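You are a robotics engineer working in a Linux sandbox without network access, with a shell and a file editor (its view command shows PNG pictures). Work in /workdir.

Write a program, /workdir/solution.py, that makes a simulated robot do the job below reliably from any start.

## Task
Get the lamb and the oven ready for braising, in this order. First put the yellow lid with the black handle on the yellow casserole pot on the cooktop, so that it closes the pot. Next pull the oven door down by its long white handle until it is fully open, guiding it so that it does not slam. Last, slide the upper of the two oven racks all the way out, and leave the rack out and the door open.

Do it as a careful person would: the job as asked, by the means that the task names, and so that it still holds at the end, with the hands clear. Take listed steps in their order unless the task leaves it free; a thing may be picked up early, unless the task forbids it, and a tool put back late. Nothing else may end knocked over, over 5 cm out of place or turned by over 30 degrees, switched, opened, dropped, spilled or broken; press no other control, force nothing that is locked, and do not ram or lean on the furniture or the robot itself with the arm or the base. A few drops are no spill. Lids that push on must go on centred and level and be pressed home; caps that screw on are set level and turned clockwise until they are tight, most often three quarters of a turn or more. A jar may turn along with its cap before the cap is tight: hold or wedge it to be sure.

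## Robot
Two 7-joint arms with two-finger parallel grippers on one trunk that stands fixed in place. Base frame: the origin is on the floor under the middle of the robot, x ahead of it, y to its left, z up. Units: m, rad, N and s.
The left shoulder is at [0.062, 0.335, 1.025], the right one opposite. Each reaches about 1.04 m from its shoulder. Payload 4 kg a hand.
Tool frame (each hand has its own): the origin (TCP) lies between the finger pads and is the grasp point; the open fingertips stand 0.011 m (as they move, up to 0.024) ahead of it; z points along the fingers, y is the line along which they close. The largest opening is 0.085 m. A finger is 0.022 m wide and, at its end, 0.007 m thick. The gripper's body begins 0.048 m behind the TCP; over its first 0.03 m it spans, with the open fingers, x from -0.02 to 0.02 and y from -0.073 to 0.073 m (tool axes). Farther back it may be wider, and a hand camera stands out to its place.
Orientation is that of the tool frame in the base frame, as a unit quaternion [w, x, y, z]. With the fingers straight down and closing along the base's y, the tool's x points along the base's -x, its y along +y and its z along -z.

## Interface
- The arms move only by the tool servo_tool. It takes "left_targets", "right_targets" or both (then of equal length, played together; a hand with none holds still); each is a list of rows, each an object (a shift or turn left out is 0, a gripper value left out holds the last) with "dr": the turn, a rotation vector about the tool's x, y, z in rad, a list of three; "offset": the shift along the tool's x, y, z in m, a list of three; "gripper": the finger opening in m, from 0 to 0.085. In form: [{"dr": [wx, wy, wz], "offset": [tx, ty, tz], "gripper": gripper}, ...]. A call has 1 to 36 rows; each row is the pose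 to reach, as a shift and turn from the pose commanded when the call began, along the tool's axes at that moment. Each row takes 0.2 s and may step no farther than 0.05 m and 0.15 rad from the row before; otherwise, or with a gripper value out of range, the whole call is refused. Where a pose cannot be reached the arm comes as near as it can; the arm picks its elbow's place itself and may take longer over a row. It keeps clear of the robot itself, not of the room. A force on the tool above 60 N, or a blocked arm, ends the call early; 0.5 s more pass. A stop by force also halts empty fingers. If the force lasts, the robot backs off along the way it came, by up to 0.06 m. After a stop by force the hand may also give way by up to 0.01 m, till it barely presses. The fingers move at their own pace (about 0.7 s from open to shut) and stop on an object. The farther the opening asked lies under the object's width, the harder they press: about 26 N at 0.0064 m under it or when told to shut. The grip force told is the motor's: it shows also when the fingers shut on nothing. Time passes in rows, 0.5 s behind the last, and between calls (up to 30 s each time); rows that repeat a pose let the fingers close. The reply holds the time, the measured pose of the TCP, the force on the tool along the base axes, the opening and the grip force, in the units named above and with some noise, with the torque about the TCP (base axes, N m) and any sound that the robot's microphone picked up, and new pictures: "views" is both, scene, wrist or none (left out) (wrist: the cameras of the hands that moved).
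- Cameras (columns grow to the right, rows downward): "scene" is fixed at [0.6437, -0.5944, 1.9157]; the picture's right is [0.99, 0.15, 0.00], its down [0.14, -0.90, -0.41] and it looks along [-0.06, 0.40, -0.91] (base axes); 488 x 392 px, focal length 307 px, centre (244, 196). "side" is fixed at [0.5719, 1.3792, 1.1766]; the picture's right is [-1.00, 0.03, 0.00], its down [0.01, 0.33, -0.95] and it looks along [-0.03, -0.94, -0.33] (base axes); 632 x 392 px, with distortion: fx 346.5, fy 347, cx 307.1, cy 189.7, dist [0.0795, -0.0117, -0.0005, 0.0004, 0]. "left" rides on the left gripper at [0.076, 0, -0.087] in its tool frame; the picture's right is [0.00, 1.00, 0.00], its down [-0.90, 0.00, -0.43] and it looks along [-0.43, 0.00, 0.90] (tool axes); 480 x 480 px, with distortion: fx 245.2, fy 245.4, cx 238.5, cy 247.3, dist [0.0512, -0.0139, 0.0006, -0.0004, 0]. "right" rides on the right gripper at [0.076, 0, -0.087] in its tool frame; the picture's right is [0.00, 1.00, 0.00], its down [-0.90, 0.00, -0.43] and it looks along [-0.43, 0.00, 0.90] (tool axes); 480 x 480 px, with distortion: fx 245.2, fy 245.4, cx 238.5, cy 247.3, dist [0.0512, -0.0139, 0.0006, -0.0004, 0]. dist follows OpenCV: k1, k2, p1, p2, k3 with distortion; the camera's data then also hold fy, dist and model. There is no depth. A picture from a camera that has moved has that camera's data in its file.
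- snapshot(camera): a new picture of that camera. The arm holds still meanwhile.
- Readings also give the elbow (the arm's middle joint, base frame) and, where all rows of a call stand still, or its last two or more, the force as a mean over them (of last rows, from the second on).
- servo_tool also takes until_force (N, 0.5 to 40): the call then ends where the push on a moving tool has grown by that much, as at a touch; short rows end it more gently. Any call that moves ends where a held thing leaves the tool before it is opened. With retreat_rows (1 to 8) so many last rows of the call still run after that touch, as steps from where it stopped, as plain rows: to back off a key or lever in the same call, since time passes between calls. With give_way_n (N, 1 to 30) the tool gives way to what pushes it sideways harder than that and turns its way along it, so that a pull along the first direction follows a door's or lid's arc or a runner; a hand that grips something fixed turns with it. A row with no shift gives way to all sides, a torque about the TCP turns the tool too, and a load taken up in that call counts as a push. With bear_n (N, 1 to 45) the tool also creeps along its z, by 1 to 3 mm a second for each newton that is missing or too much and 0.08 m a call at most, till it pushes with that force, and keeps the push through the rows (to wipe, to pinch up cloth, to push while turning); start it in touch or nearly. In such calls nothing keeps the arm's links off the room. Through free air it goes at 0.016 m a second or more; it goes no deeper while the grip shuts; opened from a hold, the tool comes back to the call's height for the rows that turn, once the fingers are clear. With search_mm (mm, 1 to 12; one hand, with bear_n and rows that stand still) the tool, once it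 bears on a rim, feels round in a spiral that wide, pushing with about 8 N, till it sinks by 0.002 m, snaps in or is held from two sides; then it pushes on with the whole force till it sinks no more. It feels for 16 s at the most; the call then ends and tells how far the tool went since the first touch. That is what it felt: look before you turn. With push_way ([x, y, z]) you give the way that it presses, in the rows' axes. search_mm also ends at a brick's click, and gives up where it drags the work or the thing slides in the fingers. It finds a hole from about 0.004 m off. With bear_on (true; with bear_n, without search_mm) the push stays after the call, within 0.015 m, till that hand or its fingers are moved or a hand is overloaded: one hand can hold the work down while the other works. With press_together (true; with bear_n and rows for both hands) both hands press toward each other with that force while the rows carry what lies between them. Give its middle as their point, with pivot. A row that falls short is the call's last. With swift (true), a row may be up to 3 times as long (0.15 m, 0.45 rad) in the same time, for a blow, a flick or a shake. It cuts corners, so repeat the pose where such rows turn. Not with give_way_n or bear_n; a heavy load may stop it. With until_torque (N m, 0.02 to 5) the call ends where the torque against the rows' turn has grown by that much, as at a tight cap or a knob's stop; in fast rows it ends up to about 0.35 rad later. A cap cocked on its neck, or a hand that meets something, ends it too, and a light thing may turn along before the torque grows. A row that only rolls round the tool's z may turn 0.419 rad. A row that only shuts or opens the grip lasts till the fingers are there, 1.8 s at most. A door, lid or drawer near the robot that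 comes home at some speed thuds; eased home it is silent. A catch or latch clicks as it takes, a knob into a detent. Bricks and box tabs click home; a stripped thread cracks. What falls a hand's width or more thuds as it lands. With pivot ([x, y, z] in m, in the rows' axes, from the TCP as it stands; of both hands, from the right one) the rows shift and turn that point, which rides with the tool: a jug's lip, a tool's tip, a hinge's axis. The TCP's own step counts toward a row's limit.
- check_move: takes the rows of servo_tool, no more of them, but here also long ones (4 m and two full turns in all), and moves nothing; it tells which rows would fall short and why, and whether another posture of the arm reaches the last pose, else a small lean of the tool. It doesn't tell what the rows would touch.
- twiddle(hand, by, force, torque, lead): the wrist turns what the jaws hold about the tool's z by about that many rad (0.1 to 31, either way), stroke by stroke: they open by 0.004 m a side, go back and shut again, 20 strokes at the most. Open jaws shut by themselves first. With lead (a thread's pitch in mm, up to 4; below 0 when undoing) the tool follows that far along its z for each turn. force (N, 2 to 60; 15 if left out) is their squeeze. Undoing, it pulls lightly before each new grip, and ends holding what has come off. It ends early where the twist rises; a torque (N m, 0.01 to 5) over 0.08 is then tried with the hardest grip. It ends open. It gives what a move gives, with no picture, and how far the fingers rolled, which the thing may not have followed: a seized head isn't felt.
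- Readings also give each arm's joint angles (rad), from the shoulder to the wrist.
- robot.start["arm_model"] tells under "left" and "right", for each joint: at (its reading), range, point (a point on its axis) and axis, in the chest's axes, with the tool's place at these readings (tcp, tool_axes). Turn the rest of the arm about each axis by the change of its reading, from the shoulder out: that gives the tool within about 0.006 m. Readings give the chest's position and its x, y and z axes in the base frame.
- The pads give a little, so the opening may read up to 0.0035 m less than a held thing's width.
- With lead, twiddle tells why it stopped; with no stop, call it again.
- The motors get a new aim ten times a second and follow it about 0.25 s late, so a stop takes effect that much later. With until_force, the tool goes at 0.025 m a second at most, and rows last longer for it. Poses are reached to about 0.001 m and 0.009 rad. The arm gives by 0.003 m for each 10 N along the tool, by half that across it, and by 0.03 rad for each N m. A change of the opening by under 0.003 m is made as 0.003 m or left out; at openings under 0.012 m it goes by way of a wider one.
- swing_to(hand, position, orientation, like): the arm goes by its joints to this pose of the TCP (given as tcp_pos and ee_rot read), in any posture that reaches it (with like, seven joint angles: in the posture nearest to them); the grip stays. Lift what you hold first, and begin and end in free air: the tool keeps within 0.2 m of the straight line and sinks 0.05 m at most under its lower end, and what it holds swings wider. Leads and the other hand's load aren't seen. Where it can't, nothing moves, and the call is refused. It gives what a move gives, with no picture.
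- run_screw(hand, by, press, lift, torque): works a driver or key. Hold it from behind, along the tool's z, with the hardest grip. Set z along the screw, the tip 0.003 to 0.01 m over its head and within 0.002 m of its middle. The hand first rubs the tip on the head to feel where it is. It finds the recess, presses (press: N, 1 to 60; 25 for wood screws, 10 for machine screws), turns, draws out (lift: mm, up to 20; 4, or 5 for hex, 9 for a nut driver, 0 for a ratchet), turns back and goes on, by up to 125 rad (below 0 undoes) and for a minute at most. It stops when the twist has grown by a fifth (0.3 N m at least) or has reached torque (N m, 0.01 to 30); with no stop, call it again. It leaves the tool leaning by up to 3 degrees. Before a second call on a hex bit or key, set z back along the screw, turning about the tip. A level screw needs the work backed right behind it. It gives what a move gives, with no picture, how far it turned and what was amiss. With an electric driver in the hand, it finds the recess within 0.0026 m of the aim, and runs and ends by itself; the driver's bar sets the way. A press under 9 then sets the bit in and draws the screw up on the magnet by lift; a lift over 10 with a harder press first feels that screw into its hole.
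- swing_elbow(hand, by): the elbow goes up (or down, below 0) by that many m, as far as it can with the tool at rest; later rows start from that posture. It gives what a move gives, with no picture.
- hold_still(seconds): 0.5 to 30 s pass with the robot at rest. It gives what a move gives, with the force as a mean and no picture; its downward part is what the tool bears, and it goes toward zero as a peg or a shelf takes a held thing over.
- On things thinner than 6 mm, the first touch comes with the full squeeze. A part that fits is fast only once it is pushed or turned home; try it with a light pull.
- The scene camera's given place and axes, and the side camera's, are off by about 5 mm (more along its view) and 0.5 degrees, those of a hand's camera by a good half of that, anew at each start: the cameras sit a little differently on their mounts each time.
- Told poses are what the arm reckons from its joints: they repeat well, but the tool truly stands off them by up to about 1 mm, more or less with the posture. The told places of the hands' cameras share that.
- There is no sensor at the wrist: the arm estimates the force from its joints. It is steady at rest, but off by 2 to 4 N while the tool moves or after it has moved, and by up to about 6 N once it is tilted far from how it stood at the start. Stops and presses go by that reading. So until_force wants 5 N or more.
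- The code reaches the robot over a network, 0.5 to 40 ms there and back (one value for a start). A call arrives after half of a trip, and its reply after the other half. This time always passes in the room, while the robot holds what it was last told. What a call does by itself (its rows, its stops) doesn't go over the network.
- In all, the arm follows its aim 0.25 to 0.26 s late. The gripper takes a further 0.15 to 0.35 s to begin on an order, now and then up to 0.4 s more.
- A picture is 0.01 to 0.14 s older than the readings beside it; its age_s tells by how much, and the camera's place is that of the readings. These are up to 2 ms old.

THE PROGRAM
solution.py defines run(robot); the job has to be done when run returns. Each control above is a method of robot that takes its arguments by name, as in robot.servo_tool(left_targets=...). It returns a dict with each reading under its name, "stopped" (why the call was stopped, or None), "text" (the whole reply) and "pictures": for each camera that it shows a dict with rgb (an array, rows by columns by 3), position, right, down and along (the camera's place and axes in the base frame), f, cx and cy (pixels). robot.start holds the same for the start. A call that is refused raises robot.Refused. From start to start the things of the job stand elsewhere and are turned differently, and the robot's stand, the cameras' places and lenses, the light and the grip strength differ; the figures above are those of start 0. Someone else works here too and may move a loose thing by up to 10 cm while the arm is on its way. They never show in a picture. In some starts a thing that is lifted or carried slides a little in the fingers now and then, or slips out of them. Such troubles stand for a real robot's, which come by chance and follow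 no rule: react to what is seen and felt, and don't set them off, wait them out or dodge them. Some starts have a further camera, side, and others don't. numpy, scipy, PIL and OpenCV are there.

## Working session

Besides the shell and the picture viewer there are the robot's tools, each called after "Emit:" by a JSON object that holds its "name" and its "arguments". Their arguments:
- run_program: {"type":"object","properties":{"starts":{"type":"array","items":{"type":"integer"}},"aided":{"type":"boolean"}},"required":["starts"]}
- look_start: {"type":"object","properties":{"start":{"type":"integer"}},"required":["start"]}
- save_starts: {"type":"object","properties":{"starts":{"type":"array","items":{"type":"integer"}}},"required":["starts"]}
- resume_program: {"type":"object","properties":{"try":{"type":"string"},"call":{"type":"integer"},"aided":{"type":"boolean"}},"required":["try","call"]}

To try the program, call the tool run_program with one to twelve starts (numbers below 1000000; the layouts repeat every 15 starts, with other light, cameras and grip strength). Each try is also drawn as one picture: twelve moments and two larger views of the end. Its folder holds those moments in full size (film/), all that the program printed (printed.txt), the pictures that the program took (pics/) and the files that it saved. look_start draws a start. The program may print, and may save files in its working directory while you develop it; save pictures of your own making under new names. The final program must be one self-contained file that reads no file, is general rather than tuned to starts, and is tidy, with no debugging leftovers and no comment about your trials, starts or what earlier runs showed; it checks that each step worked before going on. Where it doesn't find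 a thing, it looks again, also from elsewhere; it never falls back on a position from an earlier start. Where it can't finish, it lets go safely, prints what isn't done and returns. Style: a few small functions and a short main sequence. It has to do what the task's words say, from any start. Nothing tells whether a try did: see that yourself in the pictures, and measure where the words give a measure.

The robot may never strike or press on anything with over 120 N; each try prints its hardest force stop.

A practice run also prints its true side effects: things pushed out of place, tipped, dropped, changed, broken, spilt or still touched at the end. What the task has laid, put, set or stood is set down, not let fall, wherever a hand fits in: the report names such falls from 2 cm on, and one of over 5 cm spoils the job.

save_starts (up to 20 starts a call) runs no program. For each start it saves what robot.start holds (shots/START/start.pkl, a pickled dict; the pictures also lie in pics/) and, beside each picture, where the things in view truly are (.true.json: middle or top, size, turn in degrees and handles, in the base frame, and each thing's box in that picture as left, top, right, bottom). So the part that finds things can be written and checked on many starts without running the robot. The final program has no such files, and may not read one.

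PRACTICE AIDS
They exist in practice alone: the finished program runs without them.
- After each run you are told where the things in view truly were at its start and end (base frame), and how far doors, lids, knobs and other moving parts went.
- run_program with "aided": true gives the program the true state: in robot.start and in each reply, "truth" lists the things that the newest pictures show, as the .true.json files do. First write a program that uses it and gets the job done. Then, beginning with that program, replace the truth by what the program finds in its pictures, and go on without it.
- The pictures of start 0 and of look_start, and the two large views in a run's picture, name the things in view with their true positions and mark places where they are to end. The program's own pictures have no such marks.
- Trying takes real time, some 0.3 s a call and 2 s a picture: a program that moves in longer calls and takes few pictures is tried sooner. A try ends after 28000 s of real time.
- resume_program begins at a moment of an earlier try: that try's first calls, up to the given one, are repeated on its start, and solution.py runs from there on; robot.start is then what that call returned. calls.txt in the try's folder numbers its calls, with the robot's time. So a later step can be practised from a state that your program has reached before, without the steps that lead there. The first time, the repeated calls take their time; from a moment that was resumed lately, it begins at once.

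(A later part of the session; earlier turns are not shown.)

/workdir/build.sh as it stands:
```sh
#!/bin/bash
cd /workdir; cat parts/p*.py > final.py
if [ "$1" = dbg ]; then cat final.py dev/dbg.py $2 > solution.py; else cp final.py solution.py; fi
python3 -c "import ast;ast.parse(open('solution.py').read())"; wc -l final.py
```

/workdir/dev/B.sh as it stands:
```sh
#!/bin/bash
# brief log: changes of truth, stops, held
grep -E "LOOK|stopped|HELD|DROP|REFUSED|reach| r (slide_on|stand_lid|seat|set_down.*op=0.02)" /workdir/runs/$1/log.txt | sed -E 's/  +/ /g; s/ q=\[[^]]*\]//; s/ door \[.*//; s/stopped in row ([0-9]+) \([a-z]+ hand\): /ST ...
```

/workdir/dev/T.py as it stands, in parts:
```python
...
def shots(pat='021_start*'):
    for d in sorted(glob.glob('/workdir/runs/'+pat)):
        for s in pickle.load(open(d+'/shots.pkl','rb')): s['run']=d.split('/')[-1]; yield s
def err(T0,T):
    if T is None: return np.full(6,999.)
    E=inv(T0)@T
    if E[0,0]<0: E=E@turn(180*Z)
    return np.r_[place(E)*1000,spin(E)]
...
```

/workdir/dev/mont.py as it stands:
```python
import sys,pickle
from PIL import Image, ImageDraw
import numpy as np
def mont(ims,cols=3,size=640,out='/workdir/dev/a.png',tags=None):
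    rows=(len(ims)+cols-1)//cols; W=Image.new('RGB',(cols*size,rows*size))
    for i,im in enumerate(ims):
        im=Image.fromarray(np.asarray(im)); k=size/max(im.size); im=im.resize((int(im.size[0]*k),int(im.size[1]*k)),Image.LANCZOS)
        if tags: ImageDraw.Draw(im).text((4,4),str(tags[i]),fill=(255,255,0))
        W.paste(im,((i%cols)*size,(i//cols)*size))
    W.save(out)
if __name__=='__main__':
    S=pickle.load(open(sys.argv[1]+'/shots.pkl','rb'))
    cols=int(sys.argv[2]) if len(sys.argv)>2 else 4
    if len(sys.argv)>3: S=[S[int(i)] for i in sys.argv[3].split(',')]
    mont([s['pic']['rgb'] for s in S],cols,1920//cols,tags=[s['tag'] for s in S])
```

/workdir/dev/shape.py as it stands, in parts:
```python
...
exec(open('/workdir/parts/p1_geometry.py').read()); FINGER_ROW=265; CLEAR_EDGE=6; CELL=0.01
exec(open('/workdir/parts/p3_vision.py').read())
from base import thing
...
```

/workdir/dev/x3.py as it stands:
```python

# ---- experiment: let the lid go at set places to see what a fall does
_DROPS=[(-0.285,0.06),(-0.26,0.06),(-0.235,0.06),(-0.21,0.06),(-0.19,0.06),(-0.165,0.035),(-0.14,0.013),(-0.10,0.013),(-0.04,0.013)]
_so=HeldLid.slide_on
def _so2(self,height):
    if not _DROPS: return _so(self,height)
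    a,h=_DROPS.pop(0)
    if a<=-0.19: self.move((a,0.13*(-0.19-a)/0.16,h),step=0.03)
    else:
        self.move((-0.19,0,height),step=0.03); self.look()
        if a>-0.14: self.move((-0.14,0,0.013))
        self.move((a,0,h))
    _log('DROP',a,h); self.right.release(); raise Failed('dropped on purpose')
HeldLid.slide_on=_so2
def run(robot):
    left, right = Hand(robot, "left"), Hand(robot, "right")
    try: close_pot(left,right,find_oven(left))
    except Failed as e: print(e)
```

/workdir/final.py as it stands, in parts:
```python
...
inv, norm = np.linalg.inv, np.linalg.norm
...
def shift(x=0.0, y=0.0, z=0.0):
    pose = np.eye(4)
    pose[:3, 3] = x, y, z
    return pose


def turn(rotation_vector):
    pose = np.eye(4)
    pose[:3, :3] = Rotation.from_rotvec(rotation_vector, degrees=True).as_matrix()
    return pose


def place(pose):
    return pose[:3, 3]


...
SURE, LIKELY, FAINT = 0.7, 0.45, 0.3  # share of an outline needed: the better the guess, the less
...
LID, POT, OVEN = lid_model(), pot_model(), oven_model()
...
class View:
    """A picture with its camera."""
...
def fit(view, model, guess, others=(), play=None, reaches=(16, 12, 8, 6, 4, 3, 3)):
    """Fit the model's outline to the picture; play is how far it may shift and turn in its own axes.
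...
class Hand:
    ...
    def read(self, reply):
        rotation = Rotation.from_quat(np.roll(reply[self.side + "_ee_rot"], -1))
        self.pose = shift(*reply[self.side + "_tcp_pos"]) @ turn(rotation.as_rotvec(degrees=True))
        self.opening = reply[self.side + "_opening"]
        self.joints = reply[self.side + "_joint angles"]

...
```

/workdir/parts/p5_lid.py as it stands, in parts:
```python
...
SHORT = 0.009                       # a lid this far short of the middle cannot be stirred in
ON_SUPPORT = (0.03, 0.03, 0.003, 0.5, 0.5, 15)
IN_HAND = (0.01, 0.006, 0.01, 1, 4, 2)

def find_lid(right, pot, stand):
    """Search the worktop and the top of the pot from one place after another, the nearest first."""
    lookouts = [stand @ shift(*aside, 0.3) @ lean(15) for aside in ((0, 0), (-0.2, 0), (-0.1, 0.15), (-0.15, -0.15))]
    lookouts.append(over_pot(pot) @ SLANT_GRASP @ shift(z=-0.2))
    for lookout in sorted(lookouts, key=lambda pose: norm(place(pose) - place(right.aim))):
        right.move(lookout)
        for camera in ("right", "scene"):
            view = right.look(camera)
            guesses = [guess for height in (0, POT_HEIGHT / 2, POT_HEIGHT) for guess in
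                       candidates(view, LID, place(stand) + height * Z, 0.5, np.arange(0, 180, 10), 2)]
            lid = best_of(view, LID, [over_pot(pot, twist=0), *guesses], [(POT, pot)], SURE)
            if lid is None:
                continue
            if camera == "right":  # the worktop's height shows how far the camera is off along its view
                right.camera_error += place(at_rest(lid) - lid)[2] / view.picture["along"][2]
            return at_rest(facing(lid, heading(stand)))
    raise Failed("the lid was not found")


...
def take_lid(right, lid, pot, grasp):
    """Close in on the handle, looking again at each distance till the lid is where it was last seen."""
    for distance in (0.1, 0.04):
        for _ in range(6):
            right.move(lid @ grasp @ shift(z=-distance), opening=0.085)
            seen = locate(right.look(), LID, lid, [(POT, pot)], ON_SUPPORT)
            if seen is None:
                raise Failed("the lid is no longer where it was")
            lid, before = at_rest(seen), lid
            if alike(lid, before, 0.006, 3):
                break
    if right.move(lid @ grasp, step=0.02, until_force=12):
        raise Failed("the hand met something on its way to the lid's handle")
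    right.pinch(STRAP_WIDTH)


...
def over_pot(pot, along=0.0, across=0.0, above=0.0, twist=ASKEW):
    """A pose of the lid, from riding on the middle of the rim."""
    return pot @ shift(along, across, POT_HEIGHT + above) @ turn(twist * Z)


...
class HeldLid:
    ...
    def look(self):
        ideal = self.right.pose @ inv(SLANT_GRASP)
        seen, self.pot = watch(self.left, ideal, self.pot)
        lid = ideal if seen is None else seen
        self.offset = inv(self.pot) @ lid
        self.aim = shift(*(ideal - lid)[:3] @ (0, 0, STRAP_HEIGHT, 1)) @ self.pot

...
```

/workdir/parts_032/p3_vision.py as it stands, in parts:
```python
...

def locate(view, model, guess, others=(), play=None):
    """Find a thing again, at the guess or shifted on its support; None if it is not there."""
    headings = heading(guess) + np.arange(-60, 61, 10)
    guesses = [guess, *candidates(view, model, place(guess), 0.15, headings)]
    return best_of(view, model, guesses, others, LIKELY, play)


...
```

```bash
cd /workdir; cat > dev/c4.py <<'E'
exec(open('/workdir/dev/T.py').read())
rng=np.random.default_rng(0); E={}
for pat in ('031_start[04578]','032_start1[01]','032_start[45]'):
  for i,s in enumerate(shots(pat)):
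    if s['cam']!='right' or s['tag']!='take_lid': continue
    t=next((t for t in s['truth'] if t['name']=='casserole lid'),None)
    if t is None or t.get('tilt',0)>0 or t['centre'][2]>0.953: continue
    T=shift(*t['centre'][:2],0.915)@turn(((t['yaw']+90)%180-90)*Z)
    p=dict(s['pic']); p['position']=p['position']+s.get('err',0)*np.array(p['along']); v=View(p,True)
    g=T@shift(*rng.normal(0,0.003,2))@turn(rng.normal()*Z)
    kind=('slant' if s['pose'][2,2]>-0.8 else 'top')+('far' if norm(place(s['pose'])-place(T)-0.068*Z)>0.085 else 'near')
    for name,play in (('sup',(0.03, 0.03, 0.003, 0.5, 0.5, 15)),('full',None)):
        L,sh=fit(v,LID,g,(),play); E.setdefault((kind,name),[]).append(err(T,L))
for k in sorted(E): a=np.array(E[k]); print(k,len(a),'mean',a.mean(0),'sd',a.std(0),'max',abs(a).max(0))
E
python3 dev/c4.py
```

```text
('slantfar', 'full') 30 mean [-1.5  0.9 -1.  -0.1 -0.6 -0.1] sd [1.  1.6 0.9 0.2 0.2 0.2] max [3.8 5.3 3.9 0.4 1.2 0.6]
('slantfar', 'sup') 30 mean [-0.8  0.9 -0.7 -0.1 -0.2 -0.2] sd [1.3 1.5 0.8 0.2 0.  0.2] max [3.7 5.3 3.4 0.3 0.3 0.6]
('slantnear', 'full') 30 mean [-1.3  1.  -0.6 -0.2 -0.6 -0.1] sd [1.  1.5 1.  0.2 0.2 0.3] max [3.6 5.9 3.6 0.4 1.2 0.6]
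('slantnear', 'sup') 30 mean [-1.2  1.1 -0.2 -0.1 -0.2 -0.1] sd [1.1 1.5 0.9 0.2 0.1 0.2] max [3.8 5.9 3.1 0.3 0.4 0.6]
('topfar', 'full') 10 mean [-2.9  2.4  0.9  0.1  0.5 -0.2] sd [0.9 1.9 1.9 0.2 0.2 0.3] max [4.5 5.6 3.7 0.4 0.7 0.6]
('topfar', 'sup') 10 mean [-2.9  2.4  0.6  0.1  0.1 -0.2] sd [0.9 1.9 1.8 0.1 0.  0.3] max [4.6 5.6 3.2 0.3 0.2 0.6]
('topnear', 'full') 14 mean [-3.1  2.4  1.7  0.1  0.7 -0.2] sd [0.9 2.1 1.9 0.2 0.3 0.3] max [5.  5.2 5.  0.5 1.2 0.5]
('topnear', 'sup') 14 mean [-3.4  2.5  1.3  0.1  0.1 -0.2] sd [0.9 2.1 1.7 0.2 0.  0.3] max [4.9 5.2 4.1 0.4 0.2 0.5]
```

```bash
cd /workdir; python3 - <<'E'
p='parts/p5_lid.py'; s=open(p).read()
s=s.replace("ON_SUPPORT = (0.03, 0.03, 0.003, 0.5, 0.5, 15)\n","")
s=s.replace("locate(right.look(), LID, lid, [(POT, pot)], ON_SUPPORT)","locate(right.look(), LID, lid, [(POT, pot)])")
s=s.replace('''    for lookout in sorted(lookouts''','''    leaning = [over_pot(pot, along, across, -0.045) @ turn(-28 * Y)
               for along in (-0.25, -0.21, -0.17, -0.135) for across in (0, 0.04)]
    for lookout in sorted(lookouts''')
s=s.replace("[over_pot(pot, twist=0), *guesses]","[over_pot(pot, twist=0), *leaning, *guesses]")
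s=s.replace("Search the worktop and the top of the pot from one place after another, the nearest first.","Search the worktop and the pot's top and side from one place after another, the nearest first.")
open(p,'w').write(s)
p='parts/p3_vision.py'; s=open(p).read()
s=s.replace("def locate(view, model, guess, others=(), play=None):","def locate(view, model, guess, others):").replace("others, LIKELY, play)","others, LIKELY)")
open(p,'w').write(s)
E
sed -i 's/^_DROPS=.*/_DROPS=[(-0.275,0.06),(-0.22,0.06),(-0.19,0.06),(-0.165,0.035),(-0.14,0.013),(-0.12,0.013),(-0.10,0.013),(-0.07,0.013),(-0.04,0.013)]/' dev/x3.py
./build.sh dbg dev/x3.py
```

```text
750 final.py
```

Emit:
{"name": "run_program", "arguments": {"starts": [8], "aided": true}}

```text
start 8: the program ran to its end; ended at 309 s after 238 calls; force stops 0; side effects: none; picture: runs/034_start8/film.png
truly, at the start (base frame, m): casserole lid middle [0.388, -0.37, 0.952], turned 134.0 degrees; casserole pot middle [0.958, -0.344, 0.97], turned -150.0 degrees; oven door middle [0.869, 0.092, 0.516], turned to -0.0 degrees (shut 0.0, open 88.0)
truly, at the end (base frame, m): casserole lid middle [0.965, -0.339, 1.058], turned -151.0 degrees; casserole pot middle [0.965, -0.341, 0.97], turned -151.0 degrees; oven door middle [0.869, 0.092, 0.516], turned to -0.0 degrees (shut 0.0, open 88.0); back right burner knob middle [0.703, -0.038, 0.848], turned to 0.0 degrees (shut 0.0, open 190.0); front right burner knob middle [0.632, -0.108, 0.848], turned to 0.0 degrees (shut 0.0, open 190.0); oven dial middle [0.851, 0.111, 0.848], turned to 0.0 degrees (shut 0.0, open 240.0); pink cutting board middle [0.672, -0.672, 0.922], turned -135.0 degrees
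truly, parts that move: oven door turns from 0 (shut) to 88 (open) degrees: -0 at the start, -0 to -0 on the way, -0 at the end; oven dial turns from 0 (shut) to 240 (open) degrees: 0 at the start, 0 to 0 on the way, 0 at the end; back right burner knob turns from 0 (shut) to 190 (open) degrees: 0 at the start, 0 to 0 on the way, 0 at the end; back left burner knob turns from 0 (shut) to 190 (open) degrees: 0 at the start, 0 to 0 on the way, 0 at the end; front right burner knob turns from 0 (shut) to 190 (open) degrees: 0 at the start, 0 to 0 on the way, 0 at the end; front left burner knob turns from 0 (shut) to 190 (open) degrees: 0 at the start, 0 to 0 on the way, 0 at the end; top kitchen unit drawer slides from 0 (shut) to 635 (open) mm: 0 at the start, 0 to 0 on the way, 0 at the end; second kitchen unit drawer slides from 0 (shut) to 635 (open) mm: 0 at the start, 0 to 0 on the way, 0 at the end
Starting over with the lid: dropped on purpose
Starting over with the lid: stopped in row 3 (right hand): the held thing left the tool; the commanded pose is now the measured one
Starting over with the lid: dropped on purpose
Starting over with the lid: dropped on purpose
Starting over with the lid: dropped on purpose
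Starting over with the lid: dropped on purpose
Starting over with the lid: dropped on purpose
Starting over with the lid: dropped on purpose
Starting over with the lid: dropped on purpose
Starting over with the lid: stopped in row 11 (right hand): the arm was blocked; the commanded pose is now the measured one
```

```bash
cd /workdir; dev/B.sh 034_start8 120
```

```text
 LOOK 0 left find_oven lid [0.388, -0.37, 0.952] 134.0 0 pot [0.958, -0.344, 0.97] -150.0 0
 34.5 r stand_lid p=[ 0.3892 -0.3635 1.0078] F=[ 1.2 -0.2 -14.8] op=0.0216 g21 
 37.2 r stand_lid p=[ 0.5885 -0.4081 1.0066] F=[ 0.4 0.4 -17.7] op=0.0216 g21 
 39.4 r set_down p=[ 0.5895 -0.4074 0.9838] F=[ -0.2 0.3 -11.8] op=0.0216 g20 STOP8 touch
 LOOK 9 right find_lid lid [0.594, -0.406, 0.952] -163.0 0 pot [0.958, -0.344, 0.97] -150.0 0
 LOOK 13 left advance_lid lid [0.591, -0.402, 1.11] -163.0 4 pot [0.958, -0.344, 0.97] -150.0 0
 HELD off [-348. 137. 50.7] [ 0.2 4.5 -13.7] aim-pot [ 0.6 -3.9 4.7] aimz 9.2
DROP -0.275 0.06
 LOOK 14 right find_lid lid [0.65, -0.439, 0.956] -158.0 3 pot [0.965, -0.342, 0.97] -151.0 0
 73.9 r stand_lid p=[ 0.6439 -0.4355 1.0117] F=[0.7 0. 2.3] op=0.0 g17 STOP3 the held thing left the tool
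 LOOK 18 right find_lid lid [0.648, -0.434, 0.952] -159.0 0 pot [0.965, -0.342, 0.97] -151.0 0
 87.5 r stand_lid p=[ 0.6435 -0.4308 1.0082] F=[ -0.5 1. -16.3] op=0.0216 g21 
 88.5 r stand_lid p=[ 0.5878 -0.4074 1.0081] F=[ 0.9 1.2 -16.2] op=0.0216 g21 
 90.7 r set_down p=[ 0.5887 -0.4074 0.9846] F=[ -0.5 0. -12.4] op=0.0216 g21 STOP9 touch
 LOOK 22 right find_lid lid [0.592, -0.406, 0.952] -163.0 0 pot [0.965, -0.342, 0.97] -151.0 0
 LOOK 26 left advance_lid lid [0.591, -0.402, 1.112] -164.0 2 pot [0.965, -0.342, 0.97] -151.0 0
 HELD off [-358.9 126.3 53.5] [ -0.4 2.2 -11.4] aim-pot [ 1.9 -4.5 2.8] aimz 7.7
DROP -0.22 0.06
 LOOK 27 right find_lid lid [0.734, -0.418, 1.007] -161.0 26 pot [0.966, -0.342, 0.97] -151.0 0
 LOOK 33 left advance_lid lid [0.733, -0.417, 1.007] -161.0 26 pot [0.966, -0.342, 0.97] -151.0 0
 HELD off [-225.7 42. -50.2] [ -3.7 -26. -11. ] aim-pot [ 3.1 -4.4 -7.2] aimz -2.2
DROP -0.19 0.06
 LOOK 34 right find_lid lid [0.781, -0.43, 1.014] -158.0 30 pot [0.966, -0.342, 0.97] -151.0 0
 LOOK 40 left advance_lid lid [0.78, -0.428, 1.013] -158.0 30 pot [0.966, -0.342, 0.97] -151.0 0
 HELD off [-188.2 11.3 -42.9] [ -1.4 -29.3 -7.4] aim-pot [ 1.8 -4.8 -9.1] aimz -4.2
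 LOOK 41 left _so2 lid [0.798, -0.434, 1.081] -161.0 3 pot [0.966, -0.342, 0.97] -151.0 0
 HELD off [-194.7 -1.4 19.8] [ -0.2 3.5 -10.4] aim-pot [ 1.3 -2.7 -2.9] aimz 2.2
DROP -0.165 0.035
 LOOK 42 right find_lid lid [0.803, -0.425, 1.018] -162.0 32 pot [0.966, -0.342, 0.97] -151.0 0
 LOOK 48 left advance_lid lid [0.801, -0.424, 1.018] -162.0 31 pot [0.966, -0.342, 0.97] -151.0 0
 HELD off [-166.5 5.5 -38.5] [ 2.1 -31.1 -9.8] aim-pot [ 3.8 -3.2 -7.6] aimz -2.6
 LOOK 49 left _so2 lid [0.799, -0.432, 1.083] -161.0 2 pot [0.966, -0.342, 0.97] -151.0 0
 HELD off [-192. -0.4 21.3] [ -0.5 2.6 -10.2] aim-pot [ 2.9 -2.4 -2.3] aimz 2.8
DROP -0.14 0.013
 LOOK 50 right find_lid lid [0.818, -0.417, 1.022] -166.0 34 pot [0.966, -0.342, 0.97] -151.0 0
 LOOK 56 left advance_lid lid [0.817, -0.416, 1.022] -166.0 34 pot [0.966, -0.342, 0.97] -151.0 0
 HELD off [-147.9 8. -33.4] [ 3.7 -33.1 -13.4] aim-pot [ 3.7 -2.9 -8. ] aimz -3.6
 LOOK 57 left _so2 lid [0.801, -0.434, 1.082] -160.0 2 pot [0.966, -0.342, 0.97] -151.0 0
 HELD off [-192. -0.9 21.1] [-0.3 3.1 -9.9] aim-pot [ 2.4 -2.5 -2.7] aimz 2.2
DROP -0.12 0.013
 LOOK 58 right find_lid lid [0.824, -0.428, 1.022] -172.0 33 pot [0.966, -0.342, 0.97] -151.0 0
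 LOOK 64 left advance_lid lid [0.823, -0.428, 1.022] -172.0 33 pot [0.966, -0.342, 0.97] -151.0 0
 HELD off [-148.7 -2. -34.5] [ 11. -30.8 -17.4] aim-pot [ 2.2 -2.9 -7.3] aimz -2.5
 LOOK 65 left _so2 lid [0.798, -0.435, 1.077] -160.0 2 pot [0.966, -0.342, 0.97] -151.0 0
 HELD off [-194.6 -1.8 15.9] [-0.3 3.1 -9.6] aim-pot [ 2.6 -2.1 3.3] aimz 8.2
DROP -0.1 0.013
 LOOK 66 right find_lid lid [0.824, -0.422, 1.023] -169.0 34 pot [0.966, -0.342, 0.97] -151.0 0
 LOOK 72 left advance_lid lid [0.823, -0.421, 1.023] -169.0 34 pot [0.966, -0.342, 0.97] -151.0 0
 HELD off [-144.2 -0.3 -33.4] [ 8. -32.9 -14.3] aim-pot [ 3.2 -1.9 -8.5] aimz -3.7
 LOOK 73 left _so2 lid [0.799, -0.432, 1.082] -161.0 3 pot [0.966, -0.342, 0.97] -151.0 0
 HELD off [-193.1 -0.5 20.2] [ -0.1 3.4 -10.1] aim-pot [ 2.2 -2.1 -2.6] aimz 2.4
DROP -0.07 0.013
 LOOK 74 right find_lid lid [0.905, -0.373, 1.062] -161.0 0 pot [0.966, -0.342, 0.97] -151.0 0
 LOOK 78 left advance_lid lid [0.905, -0.372, 1.062] -161.0 0 pot [0.966, -0.342, 0.97] -151.0 0
 HELD off [-68.7 -0.6 0.4] [ -0.5 0.1 -10.1] aim-pot [ 0.1 -3.3 5.3] aimz 9.8
 LOOK 79 left _so2 lid [0.792, -0.433, 1.094] -162.0 7 pot [0.966, -0.342, 0.97] -151.0 0
 HELD off [-202.1 -0. 38.7] [-0.4 7. -9.5] aim-pot [ 1.2 -2.8 8.8] aimz 12.8
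 273.3 r _so2 p=[ 0.909 -0.3665 1.1058] F=[ 3.8 0.6 -11.2] op=0.022 g21 STOP11 the arm was blocked
 274.8 r set_down p=[ 0.9086 -0.3666 1.1057] F=[ 4.3 1.3 -7.3] op=0.022 g21 STOP5 touch
 LOOK 80 right find_lid lid [0.931, -0.358, 1.061] -161.0 2 pot [0.966, -0.342, 0.97] -151.0 0
 LOOK 84 left advance_lid lid [0.93, -0.358, 1.061] -162.0 2 pot [0.966, -0.342, 0.97] -151.0 0
 HELD off [-40. 0. -0.2] [-0.1 1.6 -9.6] aim-pot [ 0.3 -3.1 -6.7] aimz -2.5
 289.9 r slide_on p=[ 0.7747 -0.4371 1.1186] F=[ 1.7 1.2 -13.9] op=0.022 g20 
 LOOK 85 left slide_on lid [0.794, -0.43, 1.085] -162.0 5 pot [0.966, -0.342, 0.97] -151.0 0
 HELD off [-196.4 1. 26.2] [ -0.6 4.8 -10.1] aim-pot [ 1.3 -2.7 -2.2] aimz 2.2
 294.6 r slide_on p=[ 0.9184 -0.3613 1.0943] F=[ 3.6 0.2 -12.6] op=0.022 g21 
 LOOK 86 left slide_on lid [0.941, -0.353, 1.062] -162.0 0 pot [0.966, -0.342, 0.97] -151.0 0
 HELD off [-27.9 -1.7 0.8] [-0.4 0.1 -9.7] aim-pot [ 0.6 -2.2 -0.2] aimz 3.5
 295.9 r slide_on p=[ 0.9333 -0.3527 1.0948] F=[ 1.8 -0.4 -9.9] op=0.022 g21 
 298.1 r seat p=[ 0.9446 -0.3515 1.0935] F=[ 3.3 -2.4 -7.7] op=0.022 g21 
 LOOK 87 left seat lid [0.965, -0.339, 1.06] -153.0 1 pot [0.966, -0.342, 0.97] -151.0 0
 HELD off [ 0.5 -1. -1.3] [ 0.5 0.5 -1.8] aim-pot [-0.8 -2. 1.1] aimz 4.8
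 301.8 r seat p=[ 0.9441 -0.3511 1.0919] F=[ 4. 1.4 -8.5] op=0.022 g21 
 303.2 r set_down p=[ 0.9441 -0.3511 1.0918] F=[ 3.7 1.3 -6.3] op=0.022 g21 STOP5 touch
 LOOK 88 right find_lid lid [0.965, -0.339, 1.058] -151.0 0 pot [0.965, -0.341, 0.97] -151.0 0
```

```bash
cd /workdir; ./build.sh dbg; tail -5 solution.py | cut -c1-100
```

```text
750 final.py

_ohl=HeldLid.look
def _hl(self):
    _ohl(self); _log('      HELD off',np.round(1000*(place(self.offset)-POT_HEIGHT*Z),1),np.round(sp
HeldLid.look=_hl
```

Emit:
{"name": "run_program", "arguments": {"starts": [13,16,17,18,19,20,21,22], "aided": true}}

```text
start 13: the program ran to its end; ended at 178 s after 88 calls; force stops 0; side effects: none; picture: runs/035_start13/film.png
truly, at the start (base frame, m): casserole lid middle [0.561, -0.337, 0.952], turned -138.0 degrees; casserole pot middle [0.958, -0.344, 0.97], turned -150.0 degrees; oven door middle [0.869, 0.092, 0.516], turned to -0.0 degrees (shut 0.0, open 88.0); front right burner knob middle [0.632, -0.108, 0.848], turned to 0.0 degrees (shut 0.0, open 190.0)
truly, at the end (base frame, m): casserole lid middle [0.96, -0.346, 1.058], turned -150.0 degrees; casserole pot middle [0.958, -0.344, 0.97], turned -150.0 degrees; oven door middle [0.663, 0.298, 0.263], turned to 88.0 degrees (shut 0.0, open 88.0); upper oven rack middle [0.876, 0.086, 0.596], slid to 0.2686 (shut 0.0, open 0.27); oven dial middle [0.851, 0.111, 0.848], turned to 0.0 degrees (shut 0.0, open 240.0); back right burner knob middle [0.703, -0.038, 0.848], turned to 0.0 degrees (shut 0.0, open 190.0); front right burner knob middle [0.632, -0.108, 0.848], turned to 0.0 degrees (shut 0.0, open 190.0); pink cutting board middle [0.672, -0.672, 0.922], turned -135.0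 degrees; back left burner knob middle [1.0, 0.259, 0.848], turned to 0.0 degrees (shut 0.0, open 190.0)
truly, parts that move: oven door turns from 0 (shut) to 88 (open) degrees: -0 at the start, -0 to 88 on the way, 88 at the end; front right burner knob turns from 0 (shut) to 190 (open) degrees: 0 at the start, 0 to 0 on the way, 0 at the end; oven dial turns from 0 (shut) to 240 (open) degrees: 0 at the start, 0 to 0 on the way, 0 at the end; back left burner knob turns from 0 (shut) to 190 (open) degrees: 0 at the start, 0 to 0 on the way, 0 at the end; back right burner knob turns from 0 (shut) to 190 (open) degrees: 0 at the start, 0 to 0 on the way, 0 at the end; front left burner knob turns from 0 (shut) to 190 (open) degrees: 0 at the start, 0 to 0 on the way, 0 at the end; top kitchen unit drawer slides from 0 (shut) to 635 (open) mm: 0 at the start, 0 to 0 on the way, 0 at the end; second kitchen unit drawer slides from 0 (shut) to 635 (open) mm: 0 at the start, 0 to 0 on the way, 0 at the end
Starting over with the lid: the lid has slid too far in the fingers
Done: the pot is closed, the door is open and the upper rack is out.

start 16: the program ran to its end; ended at 166 s after 79 calls; force stops 0; side effects: none; picture: runs/035_start16/film.png
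truly, at the start (base frame, m): casserole lid middle [0.302, -0.441, 0.952], turned 33.0 degrees; casserole pot middle [0.958, -0.345, 0.97], turned -150.0 degrees; oven door middle [0.869, 0.092, 0.516], turned to -0.0 degrees (shut 0.0, open 88.0); front right burner knob middle [0.632, -0.109, 0.848], turned to 0.0 degrees (shut 0.0, open 190.0)
truly, at the end (base frame, m): casserole lid middle [0.961, -0.347, 1.058], turned 30.0 degrees; casserole pot middle [0.96, -0.345, 0.97], turned -150.0 degrees; oven door middle [0.663, 0.298, 0.263], turned to 88.0 degrees (shut 0.0, open 88.0); upper oven rack middle [0.876, 0.085, 0.596], slid to 0.2682 (shut 0.0, open 0.27); oven dial middle [0.851, 0.111, 0.848], turned to 0.0 degrees (shut 0.0, open 240.0); back right burner knob middle [0.703, -0.038, 0.848], turned to 0.0 degrees (shut 0.0, open 190.0); front right burner knob middle [0.632, -0.109, 0.848], turned to 0.0 degrees (shut 0.0, open 190.0); pink cutting board middle [0.672, -0.672, 0.922], turned -135.0 degrees; back left burner knob middle [1.0, 0.259, 0.848], turned to 0.0 degrees (shut 0.0, open 190.0)
truly, parts that move: oven door turns from 0 (shut) to 88 (open) degrees: -0 at the start, -0 to 88 on the way, 88 at the end; front right burner knob turns from 0 (shut) to 190 (open) degrees: 0 at the start, 0 to 0 on the way, 0 at the end; oven dial turns from 0 (shut) to 240 (open) degrees: 0 at the start, 0 to 0 on the way, 0 at the end; back left burner knob turns from 0 (shut) to 190 (open) degrees: 0 at the start, 0 to 0 on the way, 0 at the end; back right burner knob turns from 0 (shut) to 190 (open) degrees: 0 at the start, 0 to 0 on the way, 0 at the end; front left burner knob turns from 0 (shut) to 190 (open) degrees: 0 at the start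, 0 to 0 on the way, 0 at the end; top kitchen unit drawer slides from 0 (shut) to 635 (open) mm: 0 at the start, 0 to 0 on the way, 0 at the end; second kitchen unit drawer slides from 0 (shut) to 635 (open) mm: 0 at the start, 0 to 0 on the way, 0 at the end
Done: the pot is closed, the door is open and the upper rack is out.

start 17: the program ran to its end; ended at 162 s after 74 calls; force stops 0; side effects: none; picture: runs/035_start17/film.png
truly, at the start (base frame, m): casserole lid middle [0.444, -0.477, 0.952], turned 148.0 degrees; casserole pot middle [0.958, -0.345, 0.97], turned -150.0 degrees; oven door middle [0.869, 0.092, 0.516], turned to -0.0 degrees (shut 0.0, open 88.0)
truly, at the end (base frame, m): casserole lid middle [0.959, -0.345, 1.058], turned -150.0 degrees; casserole pot middle [0.958, -0.345, 0.97], turned -150.0 degrees; oven door middle [0.663, 0.298, 0.263], turned to 88.0 degrees (shut 0.0, open 88.0); upper oven rack middle [0.875, 0.087, 0.596], slid to 0.27 (shut 0.0, open 0.27); oven dial middle [0.851, 0.111, 0.848], turned to 0.0 degrees (shut 0.0, open 240.0); back right burner knob middle [0.703, -0.038, 0.848], turned to 0.0 degrees (shut 0.0, open 190.0); front right burner knob middle [0.632, -0.109, 0.848], turned to 0.0 degrees (shut 0.0, open 190.0); pink cutting board middle [0.672, -0.672, 0.922], turned -135.0 degrees; back left burner knob middle [1.0, 0.259, 0.848], turned to 0.0 degrees (shut 0.0, open 190.0)
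truly, parts that move: oven door turns from 0 (shut) to 88 (open) degrees: -0 at the start, -0 to 88 on the way, 88 at the end; oven dial turns from 0 (shut) to 240 (open) degrees: 0 at the start, 0 to 0 on the way, 0 at the end; back left burner knob turns from 0 (shut) to 190 (open) degrees: 0 at the start, 0 to 0 on the way, 0 at the end; back right burner knob turns from 0 (shut) to 190 (open) degrees: 0 at the start, 0 to 0 on the way, 0 at the end; front left burner knob turns from 0 (shut) to 190 (open) degrees: 0 at the start, 0 to 0 on the way, 0 at the end; front right burner knob turns from 0 (shut) to 190 (open) degrees: 0 at the start, 0 to 0 on the way, 0 at the end; top kitchen unit drawer slides from 0 (shut) to 635 (open) mm: 0 at the start, 0 to 0 on the way, 0 at the end; second kitchen unit drawer slides from 0 (shut) to 635 (open) mm: 0 at the start, 0 to 0 on the way, 0 at the end
Done: the pot is closed, the door is open and the upper rack is out.

start 18: the program ran to its end; ended at 161 s after 72 calls; force stops 0; side effects: none; picture: runs/035_start18/film.png
truly, at the start (base frame, m): casserole lid middle [0.488, -0.479, 0.952], turned -161.0 degrees; casserole pot middle [0.922, -0.38, 0.97], turned -150.0 degrees; oven door middle [0.834, 0.057, 0.516], turned to -0.0 degrees (shut 0.0, open 88.0); front right burner knob middle [0.597, -0.144, 0.848], turned to 0.0 degrees (shut 0.0, open 190.0)
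truly, at the end (base frame, m): casserole lid middle [0.922, -0.38, 1.058], turned -151.0 degrees; casserole pot middle [0.922, -0.38, 0.97], turned -150.0 degrees; oven door middle [0.628, 0.263, 0.263], turned to 88.0 degrees (shut 0.0, open 88.0); upper oven rack middle [0.84, 0.051, 0.596], slid to 0.2699 (shut 0.0, open 0.27); oven dial middle [0.816, 0.075, 0.848], turned to 0.0 degrees (shut 0.0, open 240.0); back right burner knob middle [0.667, -0.073, 0.848], turned to 0.0 degrees (shut 0.0, open 190.0); front right burner knob middle [0.597, -0.144, 0.848], turned to 0.0 degrees (shut 0.0, open 190.0); pink cutting board middle [0.637, -0.707, 0.922], turned -135.0 degrees; back left burner knob middle [0.964, 0.224, 0.848], turned to 0.0 degrees (shut 0.0, open 190.0)
truly, parts that move: oven door turns from 0 (shut) to 88 (open) degrees: -0 at the start, -0 to 88 on the way, 88 at the end; front right burner knob turns from 0 (shut) to 190 (open) degrees: 0 at the start, 0 to 0 on the way, 0 at the end; oven dial turns from 0 (shut) to 240 (open) degrees: 0 at the start, 0 to 0 on the way, 0 at the end; back left burner knob turns from 0 (shut) to 190 (open) degrees: 0 at the start, 0 to 0 on the way, 0 at the end; back right burner knob turns from 0 (shut) to 190 (open) degrees: 0 at the start, 0 to 0 on the way, 0 at the end; front left burner knob turns from 0 (shut) to 190 (open) degrees: 0 at the start, 0 to 0 on the way, 0 at the end; top kitchen unit drawer slides from 0 (shut) to 635 (open) mm: 0 at the start, 0 to 0 on the way, 0 at the end; second kitchen unit drawer slides from 0 (shut) to 635 (open) mm: 0 at the start, 0 to 0 on the way, 0 at the end
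Done: the pot is closed, the door is open and the upper rack is out.

start 19: the program ran to its end; ended at 164 s after 74 calls; force stops 0; side effects: none; picture: runs/035_start19/film.png
truly, at the start (base frame, m): casserole lid middle [0.506, -0.341, 0.952], turned -107.0 degrees; casserole pot middle [0.922, -0.38, 0.97], turned -150.0 degrees; oven door middle [0.834, 0.057, 0.516], turned to -0.0 degrees (shut 0.0, open 88.0); front right burner knob middle [0.597, -0.144, 0.848], turned to 0.0 degrees (shut 0.0, open 190.0)
truly, at the end (base frame, m): casserole lid middle [0.924, -0.381, 1.058], turned -150.0 degrees; casserole pot middle [0.922, -0.38, 0.97], turned -150.0 degrees; oven door middle [0.628, 0.263, 0.263], turned to 88.0 degrees (shut 0.0, open 88.0); upper oven rack middle [0.84, 0.051, 0.596], slid to 0.27 (shut 0.0, open 0.27); oven dial middle [0.816, 0.075, 0.848], turned to 0.0 degrees (shut 0.0, open 240.0); back right burner knob middle [0.667, -0.073, 0.848], turned to 0.0 degrees (shut 0.0, open 190.0); front right burner knob middle [0.597, -0.144, 0.848], turned to 0.0 degrees (shut 0.0, open 190.0); pink cutting board middle [0.637, -0.707, 0.922], turned -135.0 degrees; back left burner knob middle [0.964, 0.224, 0.848], turned to 0.0 degrees (shut 0.0, open 190.0)
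truly, parts that move: oven door turns from 0 (shut) to 88 (open) degrees: -0 at the start, -0 to 88 on the way, 88 at the end; front right burner knob turns from 0 (shut) to 190 (open) degrees: 0 at the start, 0 to 0 on the way, 0 at the end; oven dial turns from 0 (shut) to 240 (open) degrees: 0 at the start, 0 to 0 on the way, 0 at the end; back right burner knob turns from 0 (shut) to 190 (open) degrees: 0 at the start, 0 to 0 on the way, 0 at the end; back left burner knob turns from 0 (shut) to 190 (open) degrees: 0 at the start, 0 to 0 on the way, 0 at the end; front left burner knob turns from 0 (shut) to 190 (open) degrees: 0 at the start, 0 to 0 on the way, 0 at the end; top kitchen unit drawer slides from 0 (shut) to 635 (open) mm: 0 at the start, 0 to 0 on the way, 0 at the end; second kitchen unit drawer slides from 0 (shut) to 635 (open) mm: 0 at the start, 0 to 0 on the way, 0 at the end
Done: the pot is closed, the door is open and the upper rack is out.

start 20: the program ran to its end; ended at 161 s after 74 calls; force stops 0; side effects: none; picture: runs/035_start20/film.png
truly, at the start (base frame, m): casserole lid middle [0.454, -0.287, 0.952], turned 55.0 degrees; casserole pot middle [0.922, -0.38, 0.97], turned -150.0 degrees; oven door middle [0.834, 0.057, 0.516], turned to -0.0 degrees (shut 0.0, open 88.0); front right burner knob middle [0.597, -0.144, 0.848], turned to 0.0 degrees (shut 0.0, open 190.0)
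truly, at the end (base frame, m): casserole lid middle [0.921, -0.381, 1.058], turned 30.0 degrees; casserole pot middle [0.922, -0.38, 0.97], turned -150.0 degrees; oven door middle [0.628, 0.262, 0.263], turned to 88.0 degrees (shut 0.0, open 88.0); upper oven rack middle [0.84, 0.051, 0.596], slid to 0.27 (shut 0.0, open 0.27); oven dial middle [0.816, 0.075, 0.848], turned to 0.0 degrees (shut 0.0, open 240.0); back right burner knob middle [0.667, -0.073, 0.848], turned to 0.0 degrees (shut 0.0, open 190.0); front right burner knob middle [0.597, -0.144, 0.848], turned to 0.0 degrees (shut 0.0, open 190.0); pink cutting board middle [0.636, -0.707, 0.922], turned -135.0 degrees; back left burner knob middle [0.964, 0.224, 0.848], turned to 0.0 degrees (shut 0.0, open 190.0)
truly, parts that move: oven door turns from 0 (shut) to 88 (open) degrees: -0 at the start, -0 to 88 on the way, 88 at the end; front right burner knob turns from 0 (shut) to 190 (open) degrees: 0 at the start, 0 to 0 on the way, 0 at the end; oven dial turns from 0 (shut) to 240 (open) degrees: 0 at the start, 0 to 0 on the way, 0 at the end; back right burner knob turns from 0 (shut) to 190 (open) degrees: 0 at the start, 0 to 0 on the way, 0 at the end; back left burner knob turns from 0 (shut) to 190 (open) degrees: 0 at the start, 0 to 0 on the way, 0 at the end; front left burner knob turns from 0 (shut) to 190 (open) degrees: 0 at the start, 0 to 0 on the way, 0 at the end; top kitchen unit drawer slides from 0 (shut) to 635 (open) mm: 0 at the start, 0 to 0 on the way, 0 at the end; second kitchen unit drawer slides from 0 (shut) to 635 (open) mm: 0 at the start, 0 to 0 on the way, 0 at the end
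Done: the pot is closed, the door is open and the upper rack is out.

start 21: the program ran to its end; ended at 165 s after 72 calls; force stops 0; side effects: none; picture: runs/035_start21/film.png
truly, at the start (base frame, m): casserole lid middle [0.52, -0.262, 0.952], turned -73.0 degrees; casserole pot middle [0.958, -0.345, 0.97], turned -150.0 degrees; oven door middle [0.869, 0.092, 0.516], turned to -0.0 degrees (shut 0.0, open 88.0); front right burner knob middle [0.632, -0.109, 0.848], turned to 0.0 degrees (shut 0.0, open 190.0)
truly, at the end (base frame, m): casserole lid middle [0.956, -0.346, 1.058], turned -152.0 degrees; casserole pot middle [0.958, -0.345, 0.97], turned -150.0 degrees; oven door middle [0.663, 0.298, 0.263], turned to 88.0 degrees (shut 0.0, open 88.0); upper oven rack middle [0.875, 0.087, 0.596], slid to 0.27 (shut 0.0, open 0.27); oven dial middle [0.851, 0.111, 0.848], turned to 0.0 degrees (shut 0.0, open 240.0); back right burner knob middle [0.703, -0.038, 0.848], turned to 0.0 degrees (shut 0.0, open 190.0); front right burner knob middle [0.632, -0.109, 0.848], turned to 0.0 degrees (shut 0.0, open 190.0); pink cutting board middle [0.672, -0.672, 0.922], turned -135.0 degrees; back left burner knob middle [1.0, 0.259, 0.848], turned to 0.0 degrees (shut 0.0, open 190.0)
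truly, parts that move: oven door turns from 0 (shut) to 88 (open) degrees: -0 at the start, -0 to 88 on the way, 88 at the end; front right burner knob turns from 0 (shut) to 190 (open) degrees: 0 at the start, 0 to 0 on the way, 0 at the end; oven dial turns from 0 (shut) to 240 (open) degrees: 0 at the start, 0 to 0 on the way, 0 at the end; back left burner knob turns from 0 (shut) to 190 (open) degrees: 0 at the start, 0 to 0 on the way, 0 at the end; back right burner knob turns from 0 (shut) to 190 (open) degrees: 0 at the start, 0 to 0 on the way, 0 at the end; front left burner knob turns from 0 (shut) to 190 (open) degrees: 0 at the start, 0 to 0 on the way, 0 at the end; top kitchen unit drawer slides from 0 (shut) to 635 (open) mm: 0 at the start, 0 to 0 on the way, 0 at the end; second kitchen unit drawer slides from 0 (shut) to 635 (open) mm: 0 at the start, 0 to 0 on the way, 0 at the end
Done: the pot is closed, the door is open and the upper rack is out.

start 22: the program ran to its end; ended at 155 s after 74 calls; force stops 0; side effects: none; picture: runs/035_start22/film.png
truly, at the start (base frame, m): casserole lid middle [0.425, -0.368, 0.952], turned 48.0 degrees; casserole pot middle [0.958, -0.345, 0.97], turned -150.0 degrees; oven door middle [0.869, 0.092, 0.516], turned to -0.0 degrees (shut 0.0, open 88.0); front right burner knob middle [0.632, -0.109, 0.848], turned to 0.0 degrees (shut 0.0, open 190.0)
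truly, at the end (base frame, m): casserole lid middle [0.958, -0.347, 1.058], turned 29.0 degrees; casserole pot middle [0.958, -0.345, 0.97], turned -150.0 degrees; oven door middle [0.663, 0.298, 0.263], turned to 88.0 degrees (shut 0.0, open 88.0); upper oven rack middle [0.875, 0.087, 0.596], slid to 0.27 (shut 0.0, open 0.27); back right burner knob middle [0.703, -0.038, 0.848], turned to 0.0 degrees (shut 0.0, open 190.0); oven dial middle [0.851, 0.111, 0.848], turned to 0.0 degrees (shut 0.0, open 240.0); front right burner knob middle [0.632, -0.109, 0.848], turned to 0.0 degrees (shut 0.0, open 190.0); pink cutting board middle [0.672, -0.672, 0.922], turned -135.0 degrees; back left burner knob middle [1.0, 0.259, 0.848], turned to 0.0 degrees (shut 0.0, open 190.0)
truly, parts that move: oven door turns from 0 (shut) to 88 (open) degrees: -0 at the start, -0 to 88 on the way, 88 at the end; front right burner knob turns from 0 (shut) to 190 (open) degrees: 0 at the start, 0 to 0 on the way, 0 at the end; oven dial turns from 0 (shut) to 240 (open) degrees: 0 at the start, 0 to 0 on the way, 0 at the end; back right burner knob turns from 0 (shut) to 190 (open) degrees: 0 at the start, 0 to 0 on the way, 0 at the end; back left burner knob turns from 0 (shut) to 190 (open) degrees: 0 at the start, 0 to 0 on the way, 0 at the end; top kitchen unit drawer slides from 0 (shut) to 635 (open) mm: 0 at the start, 0 to 0 on the way, 0 at the end; second kitchen unit drawer slides from 0 (shut) to 635 (open) mm: 0 at the start, 0 to 0 on the way, 0 at the end; front left burner knob turns from 0 (shut) to 190 (open) degrees: 0 at the start, 0 to 0 on the way, 0 at the end
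Done: the pot is closed, the door is open and the upper rack is out.
```

```bash
cd /workdir; python3 dev/S.py '035*'; for d in runs/035*; do echo $d $(grep -o " g[0-9][0-9]" $d/log.txt | sort | uniq -c | sort -rn | head -1) $(grep -c sound $d/log.txt); done; ./build.sh
```

```text
035_start13 [-346,118,42,t1 ~ -342,126,44,t2 a16.8] !!set_down g17  8  left the tool; the  [-344,114,54,t5 ~ -337,121,56,t-4 a4.1] [-192,-6,45,t2 ~ -190,-4,45,t-2 a14.7] sl z19.6 F1/-10 q0.91 [-29,-2,0,t0 ~ -28,0,1,t0 a18.6] sl z19.6 F2/-8 q0.82 se z18.5 F3/-7 q0.53 [-2,-5,-2,t1 ~ -2,-1,-0,t1 a18.6] se z16.7 F3/-6 q0.51
035_start16 [-342,127,51,t3 ~ -337,133,52,t-3 a3.6] [-190,-8,50,t4 ~ -188,-10,50,t-4 a5.8] sl z7.1 F2/-12 q0.96 [-30,-2,0,t0 ~ -29,-1,2,t-0 a4.7] sl z7.4 F2/-12 q0.91 se z6.6 F2/-4 q0.68 [-4,-6,-1,t2 ~ -3,-4,3,t0 a4.1] se z6.1 F1/0 q0.60 [-3,-4,-2,t1 ~ -2,-2,2,t-0 a4.2] se z3.2 F6/-0 q0.60
035_start17 [-345,131,57,t1 ~ -346,124,57,t-1 a-0.4] [-189,2,46,t2 ~ -189,-6,45,t-2 a6.4] sl z5.8 F3/-11 q0.99 [-28,2,0,t0 ~ -27,-2,1,t-0 a4.7] sl z5.8 F2/-11 q0.96 se z5.9 F1/-1 q0.75 [0,2,0,t0 ~ 0,2,3,t-0 a3.4] se z1.4 F5/0 q0.61
035_start18 [-339,121,58,t3 ~ -339,117,58,t-3 a1.8] [-187,0,58,t4 ~ -186,-5,57,t-4 a3.6] sl z3.6 F1/-9 q1.10 [-28,1,0,t0 ~ -29,-0,0,t-0 a2.9] sl z3.7 F2/-8 q1.04 se z0.1 F3/-7 q0.82
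035_start19 [-343,123,56,t1 ~ -342,126,58,t-0 a-1.7] [-190,-5,57,t1 ~ -190,-5,57,t-1 a-0.3] sl z-0.1 F3/-13 q1.08 [-28,-2,0,t0 ~ -28,-1,2,t0 a-2.0] sl z0.0 F6/-10 q1.02 se z-1.8 F3/-11 q0.79 [-1,-3,-2,t1 ~ -1,-4,1,t0 a-2.8] se z-3.6 F0/-10 q0.80
035_start20 [-346,126,60,t0 ~ -346,128,63,t1 a-2.3] [-190,-1,53,t1 ~ -191,-2,54,t1 a-0.7] sl z0.2 F4/-12 q1.09 [-30,0,0,t0 ~ -30,-1,2,t0 a-1.3] sl z0.2 F2/-10 q1.03 se z-3.8 F2/-7 q0.82
035_start21 [-344,126,60,t2 ~ -340,131,62,t-1 a-1.6] [-191,-5,57,t2 ~ -190,-7,58,t-2 a0.8] sl z1.2 F3/-8 q0.95 [-30,1,0,t0 ~ -30,-1,1,t0 a-0.3] sl z1.4 F4/-7 q0.91 se z-2.7 F4/-6 q0.67
035_start22 [-358,127,53,t1 ~ -358,124,55,t-1 a2.6] [-192,-2,51,t2 ~ -191,-8,50,t-1 a5.2] sl z3.8 F2/-7 q0.99 [-30,0,0,t0 ~ -29,-2,1,t-0 a2.3] sl z4.1 F3/-6 q0.93 se z2.8 F3/-3 q0.71 [-2,-3,-2,t1 ~ -2,-3,1,t0 a2.0] se z0.1 F3/-4 q0.63
runs/035_start13 13 g21 0
runs/035_start16 16 g24 0
runs/035_start17 14 g38 0
runs/035_start18 15 g24 0
runs/035_start19 13 g35 0
runs/035_start20 15 g44 0
runs/035_start21 13 g43 0
runs/035_start22 13 g40 0
750 final.py
```

Emit:
{"name": "run_program", "arguments": {"starts": [23,24]}}

```text
start 23: the program ran to its end; ended at 182 s after 92 calls; force stops 0; side effects: none; picture: runs/036_start23/film.png
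truly, at the start (base frame, m): casserole lid middle [0.388, -0.37, 0.952], turned 134.0 degrees; casserole pot middle [0.958, -0.345, 0.97], turned -150.0 degrees; oven door middle [0.869, 0.092, 0.516], turned to -0.0 degrees (shut 0.0, open 88.0); front right burner knob middle [0.632, -0.109, 0.848], turned to 0.0 degrees (shut 0.0, open 190.0)
truly, at the end (base frame, m): casserole lid middle [0.958, -0.344, 1.058], turned -150.0 degrees; casserole pot middle [0.958, -0.345, 0.97], turned -150.0 degrees; oven door middle [0.663, 0.298, 0.263], turned to 88.0 degrees (shut 0.0, open 88.0); upper oven rack middle [0.875, 0.087, 0.596], slid to 0.27 (shut 0.0, open 0.27); oven dial middle [0.851, 0.111, 0.848], turned to 0.0 degrees (shut 0.0, open 240.0); back right burner knob middle [0.703, -0.038, 0.848], turned to 0.0 degrees (shut 0.0, open 190.0); front right burner knob middle [0.632, -0.109, 0.848], turned to 0.0 degrees (shut 0.0, open 190.0); pink cutting board middle [0.672, -0.672, 0.922], turned -135.0 degrees; back left burner knob middle [1.0, 0.259, 0.848], turned to 0.0 degrees (shut 0.0, open 190.0)
truly, parts that move: oven door turns from 0 (shut) to 88 (open) degrees: -0 at the start, -0 to 88 on the way, 88 at the end; front right burner knob turns from 0 (shut) to 190 (open) degrees: 0 at the start, 0 to 0 on the way, 0 at the end; oven dial turns from 0 (shut) to 240 (open) degrees: 0 at the start, 0 to 0 on the way, 0 at the end; back left burner knob turns from 0 (shut) to 190 (open) degrees: 0 at the start, 0 to 0 on the way, 0 at the end; back right burner knob turns from 0 (shut) to 190 (open) degrees: 0 at the start, 0 to 0 on the way, 0 at the end; front left burner knob turns from 0 (shut) to 190 (open) degrees: 0 at the start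, 0 to 0 on the way, 0 at the end; top kitchen unit drawer slides from 0 (shut) to 635 (open) mm: 0 at the start, 0 to 0 on the way, 0 at the end; second kitchen unit drawer slides from 0 (shut) to 635 (open) mm: 0 at the start, 0 to 0 on the way, 0 at the end
Starting over with the lid: stopped in row 5 (right hand): the held thing left the tool; the commanded pose is now the measured one
Done: the pot is closed, the door is open and the upper rack is out.

start 24: the program ran to its end; ended at 158 s after 72 calls; force stops 0; side effects: none; picture: runs/036_start24/film.png
truly, at the start (base frame, m): casserole lid middle [0.447, -0.454, 0.952], turned 46.0 degrees; casserole pot middle [0.958, -0.344, 0.97], turned -150.0 degrees; oven door middle [0.869, 0.092, 0.516], turned to -0.0 degrees (shut 0.0, open 88.0); front right burner knob middle [0.632, -0.108, 0.848], turned to 0.0 degrees (shut 0.0, open 190.0)
truly, at the end (base frame, m): casserole lid middle [0.956, -0.345, 1.058], turned 29.0 degrees; casserole pot middle [0.958, -0.344, 0.97], turned -150.0 degrees; oven door middle [0.663, 0.298, 0.263], turned to 88.0 degrees (shut 0.0, open 88.0); upper oven rack middle [0.875, 0.087, 0.596], slid to 0.27 (shut 0.0, open 0.27); oven dial middle [0.851, 0.111, 0.848], turned to 0.0 degrees (shut 0.0, open 240.0); back right burner knob middle [0.703, -0.038, 0.848], turned to 0.0 degrees (shut 0.0, open 190.0); front right burner knob middle [0.632, -0.108, 0.848], turned to 0.0 degrees (shut 0.0, open 190.0); pink cutting board middle [0.672, -0.672, 0.922], turned -135.0 degrees; back left burner knob middle [1.0, 0.259, 0.848], turned to 0.0 degrees (shut 0.0, open 190.0)
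truly, parts that move: oven door turns from 0 (shut) to 88 (open) degrees: -0 at the start, -0 to 88 on the way, 88 at the end; front right burner knob turns from 0 (shut) to 190 (open) degrees: 0 at the start, 0 to 0 on the way, 0 at the end; oven dial turns from 0 (shut) to 240 (open) degrees: 0 at the start, 0 to 0 on the way, 0 at the end; back right burner knob turns from 0 (shut) to 190 (open) degrees: 0 at the start, 0 to 0 on the way, 0 at the end; back left burner knob turns from 0 (shut) to 190 (open) degrees: 0 at the start, 0 to 0 on the way, 0 at the end; front left burner knob turns from 0 (shut) to 190 (open) degrees: 0 at the start, 0 to 0 on the way, 0 at the end; top kitchen unit drawer slides from 0 (shut) to 635 (open) mm: 0 at the start, 0 to 0 on the way, 0 at the end; second kitchen unit drawer slides from 0 (shut) to 635 (open) mm: 0 at the start, 0 to 0 on the way, 0 at the end
Done: the pot is closed, the door is open and the upper rack is out.
```

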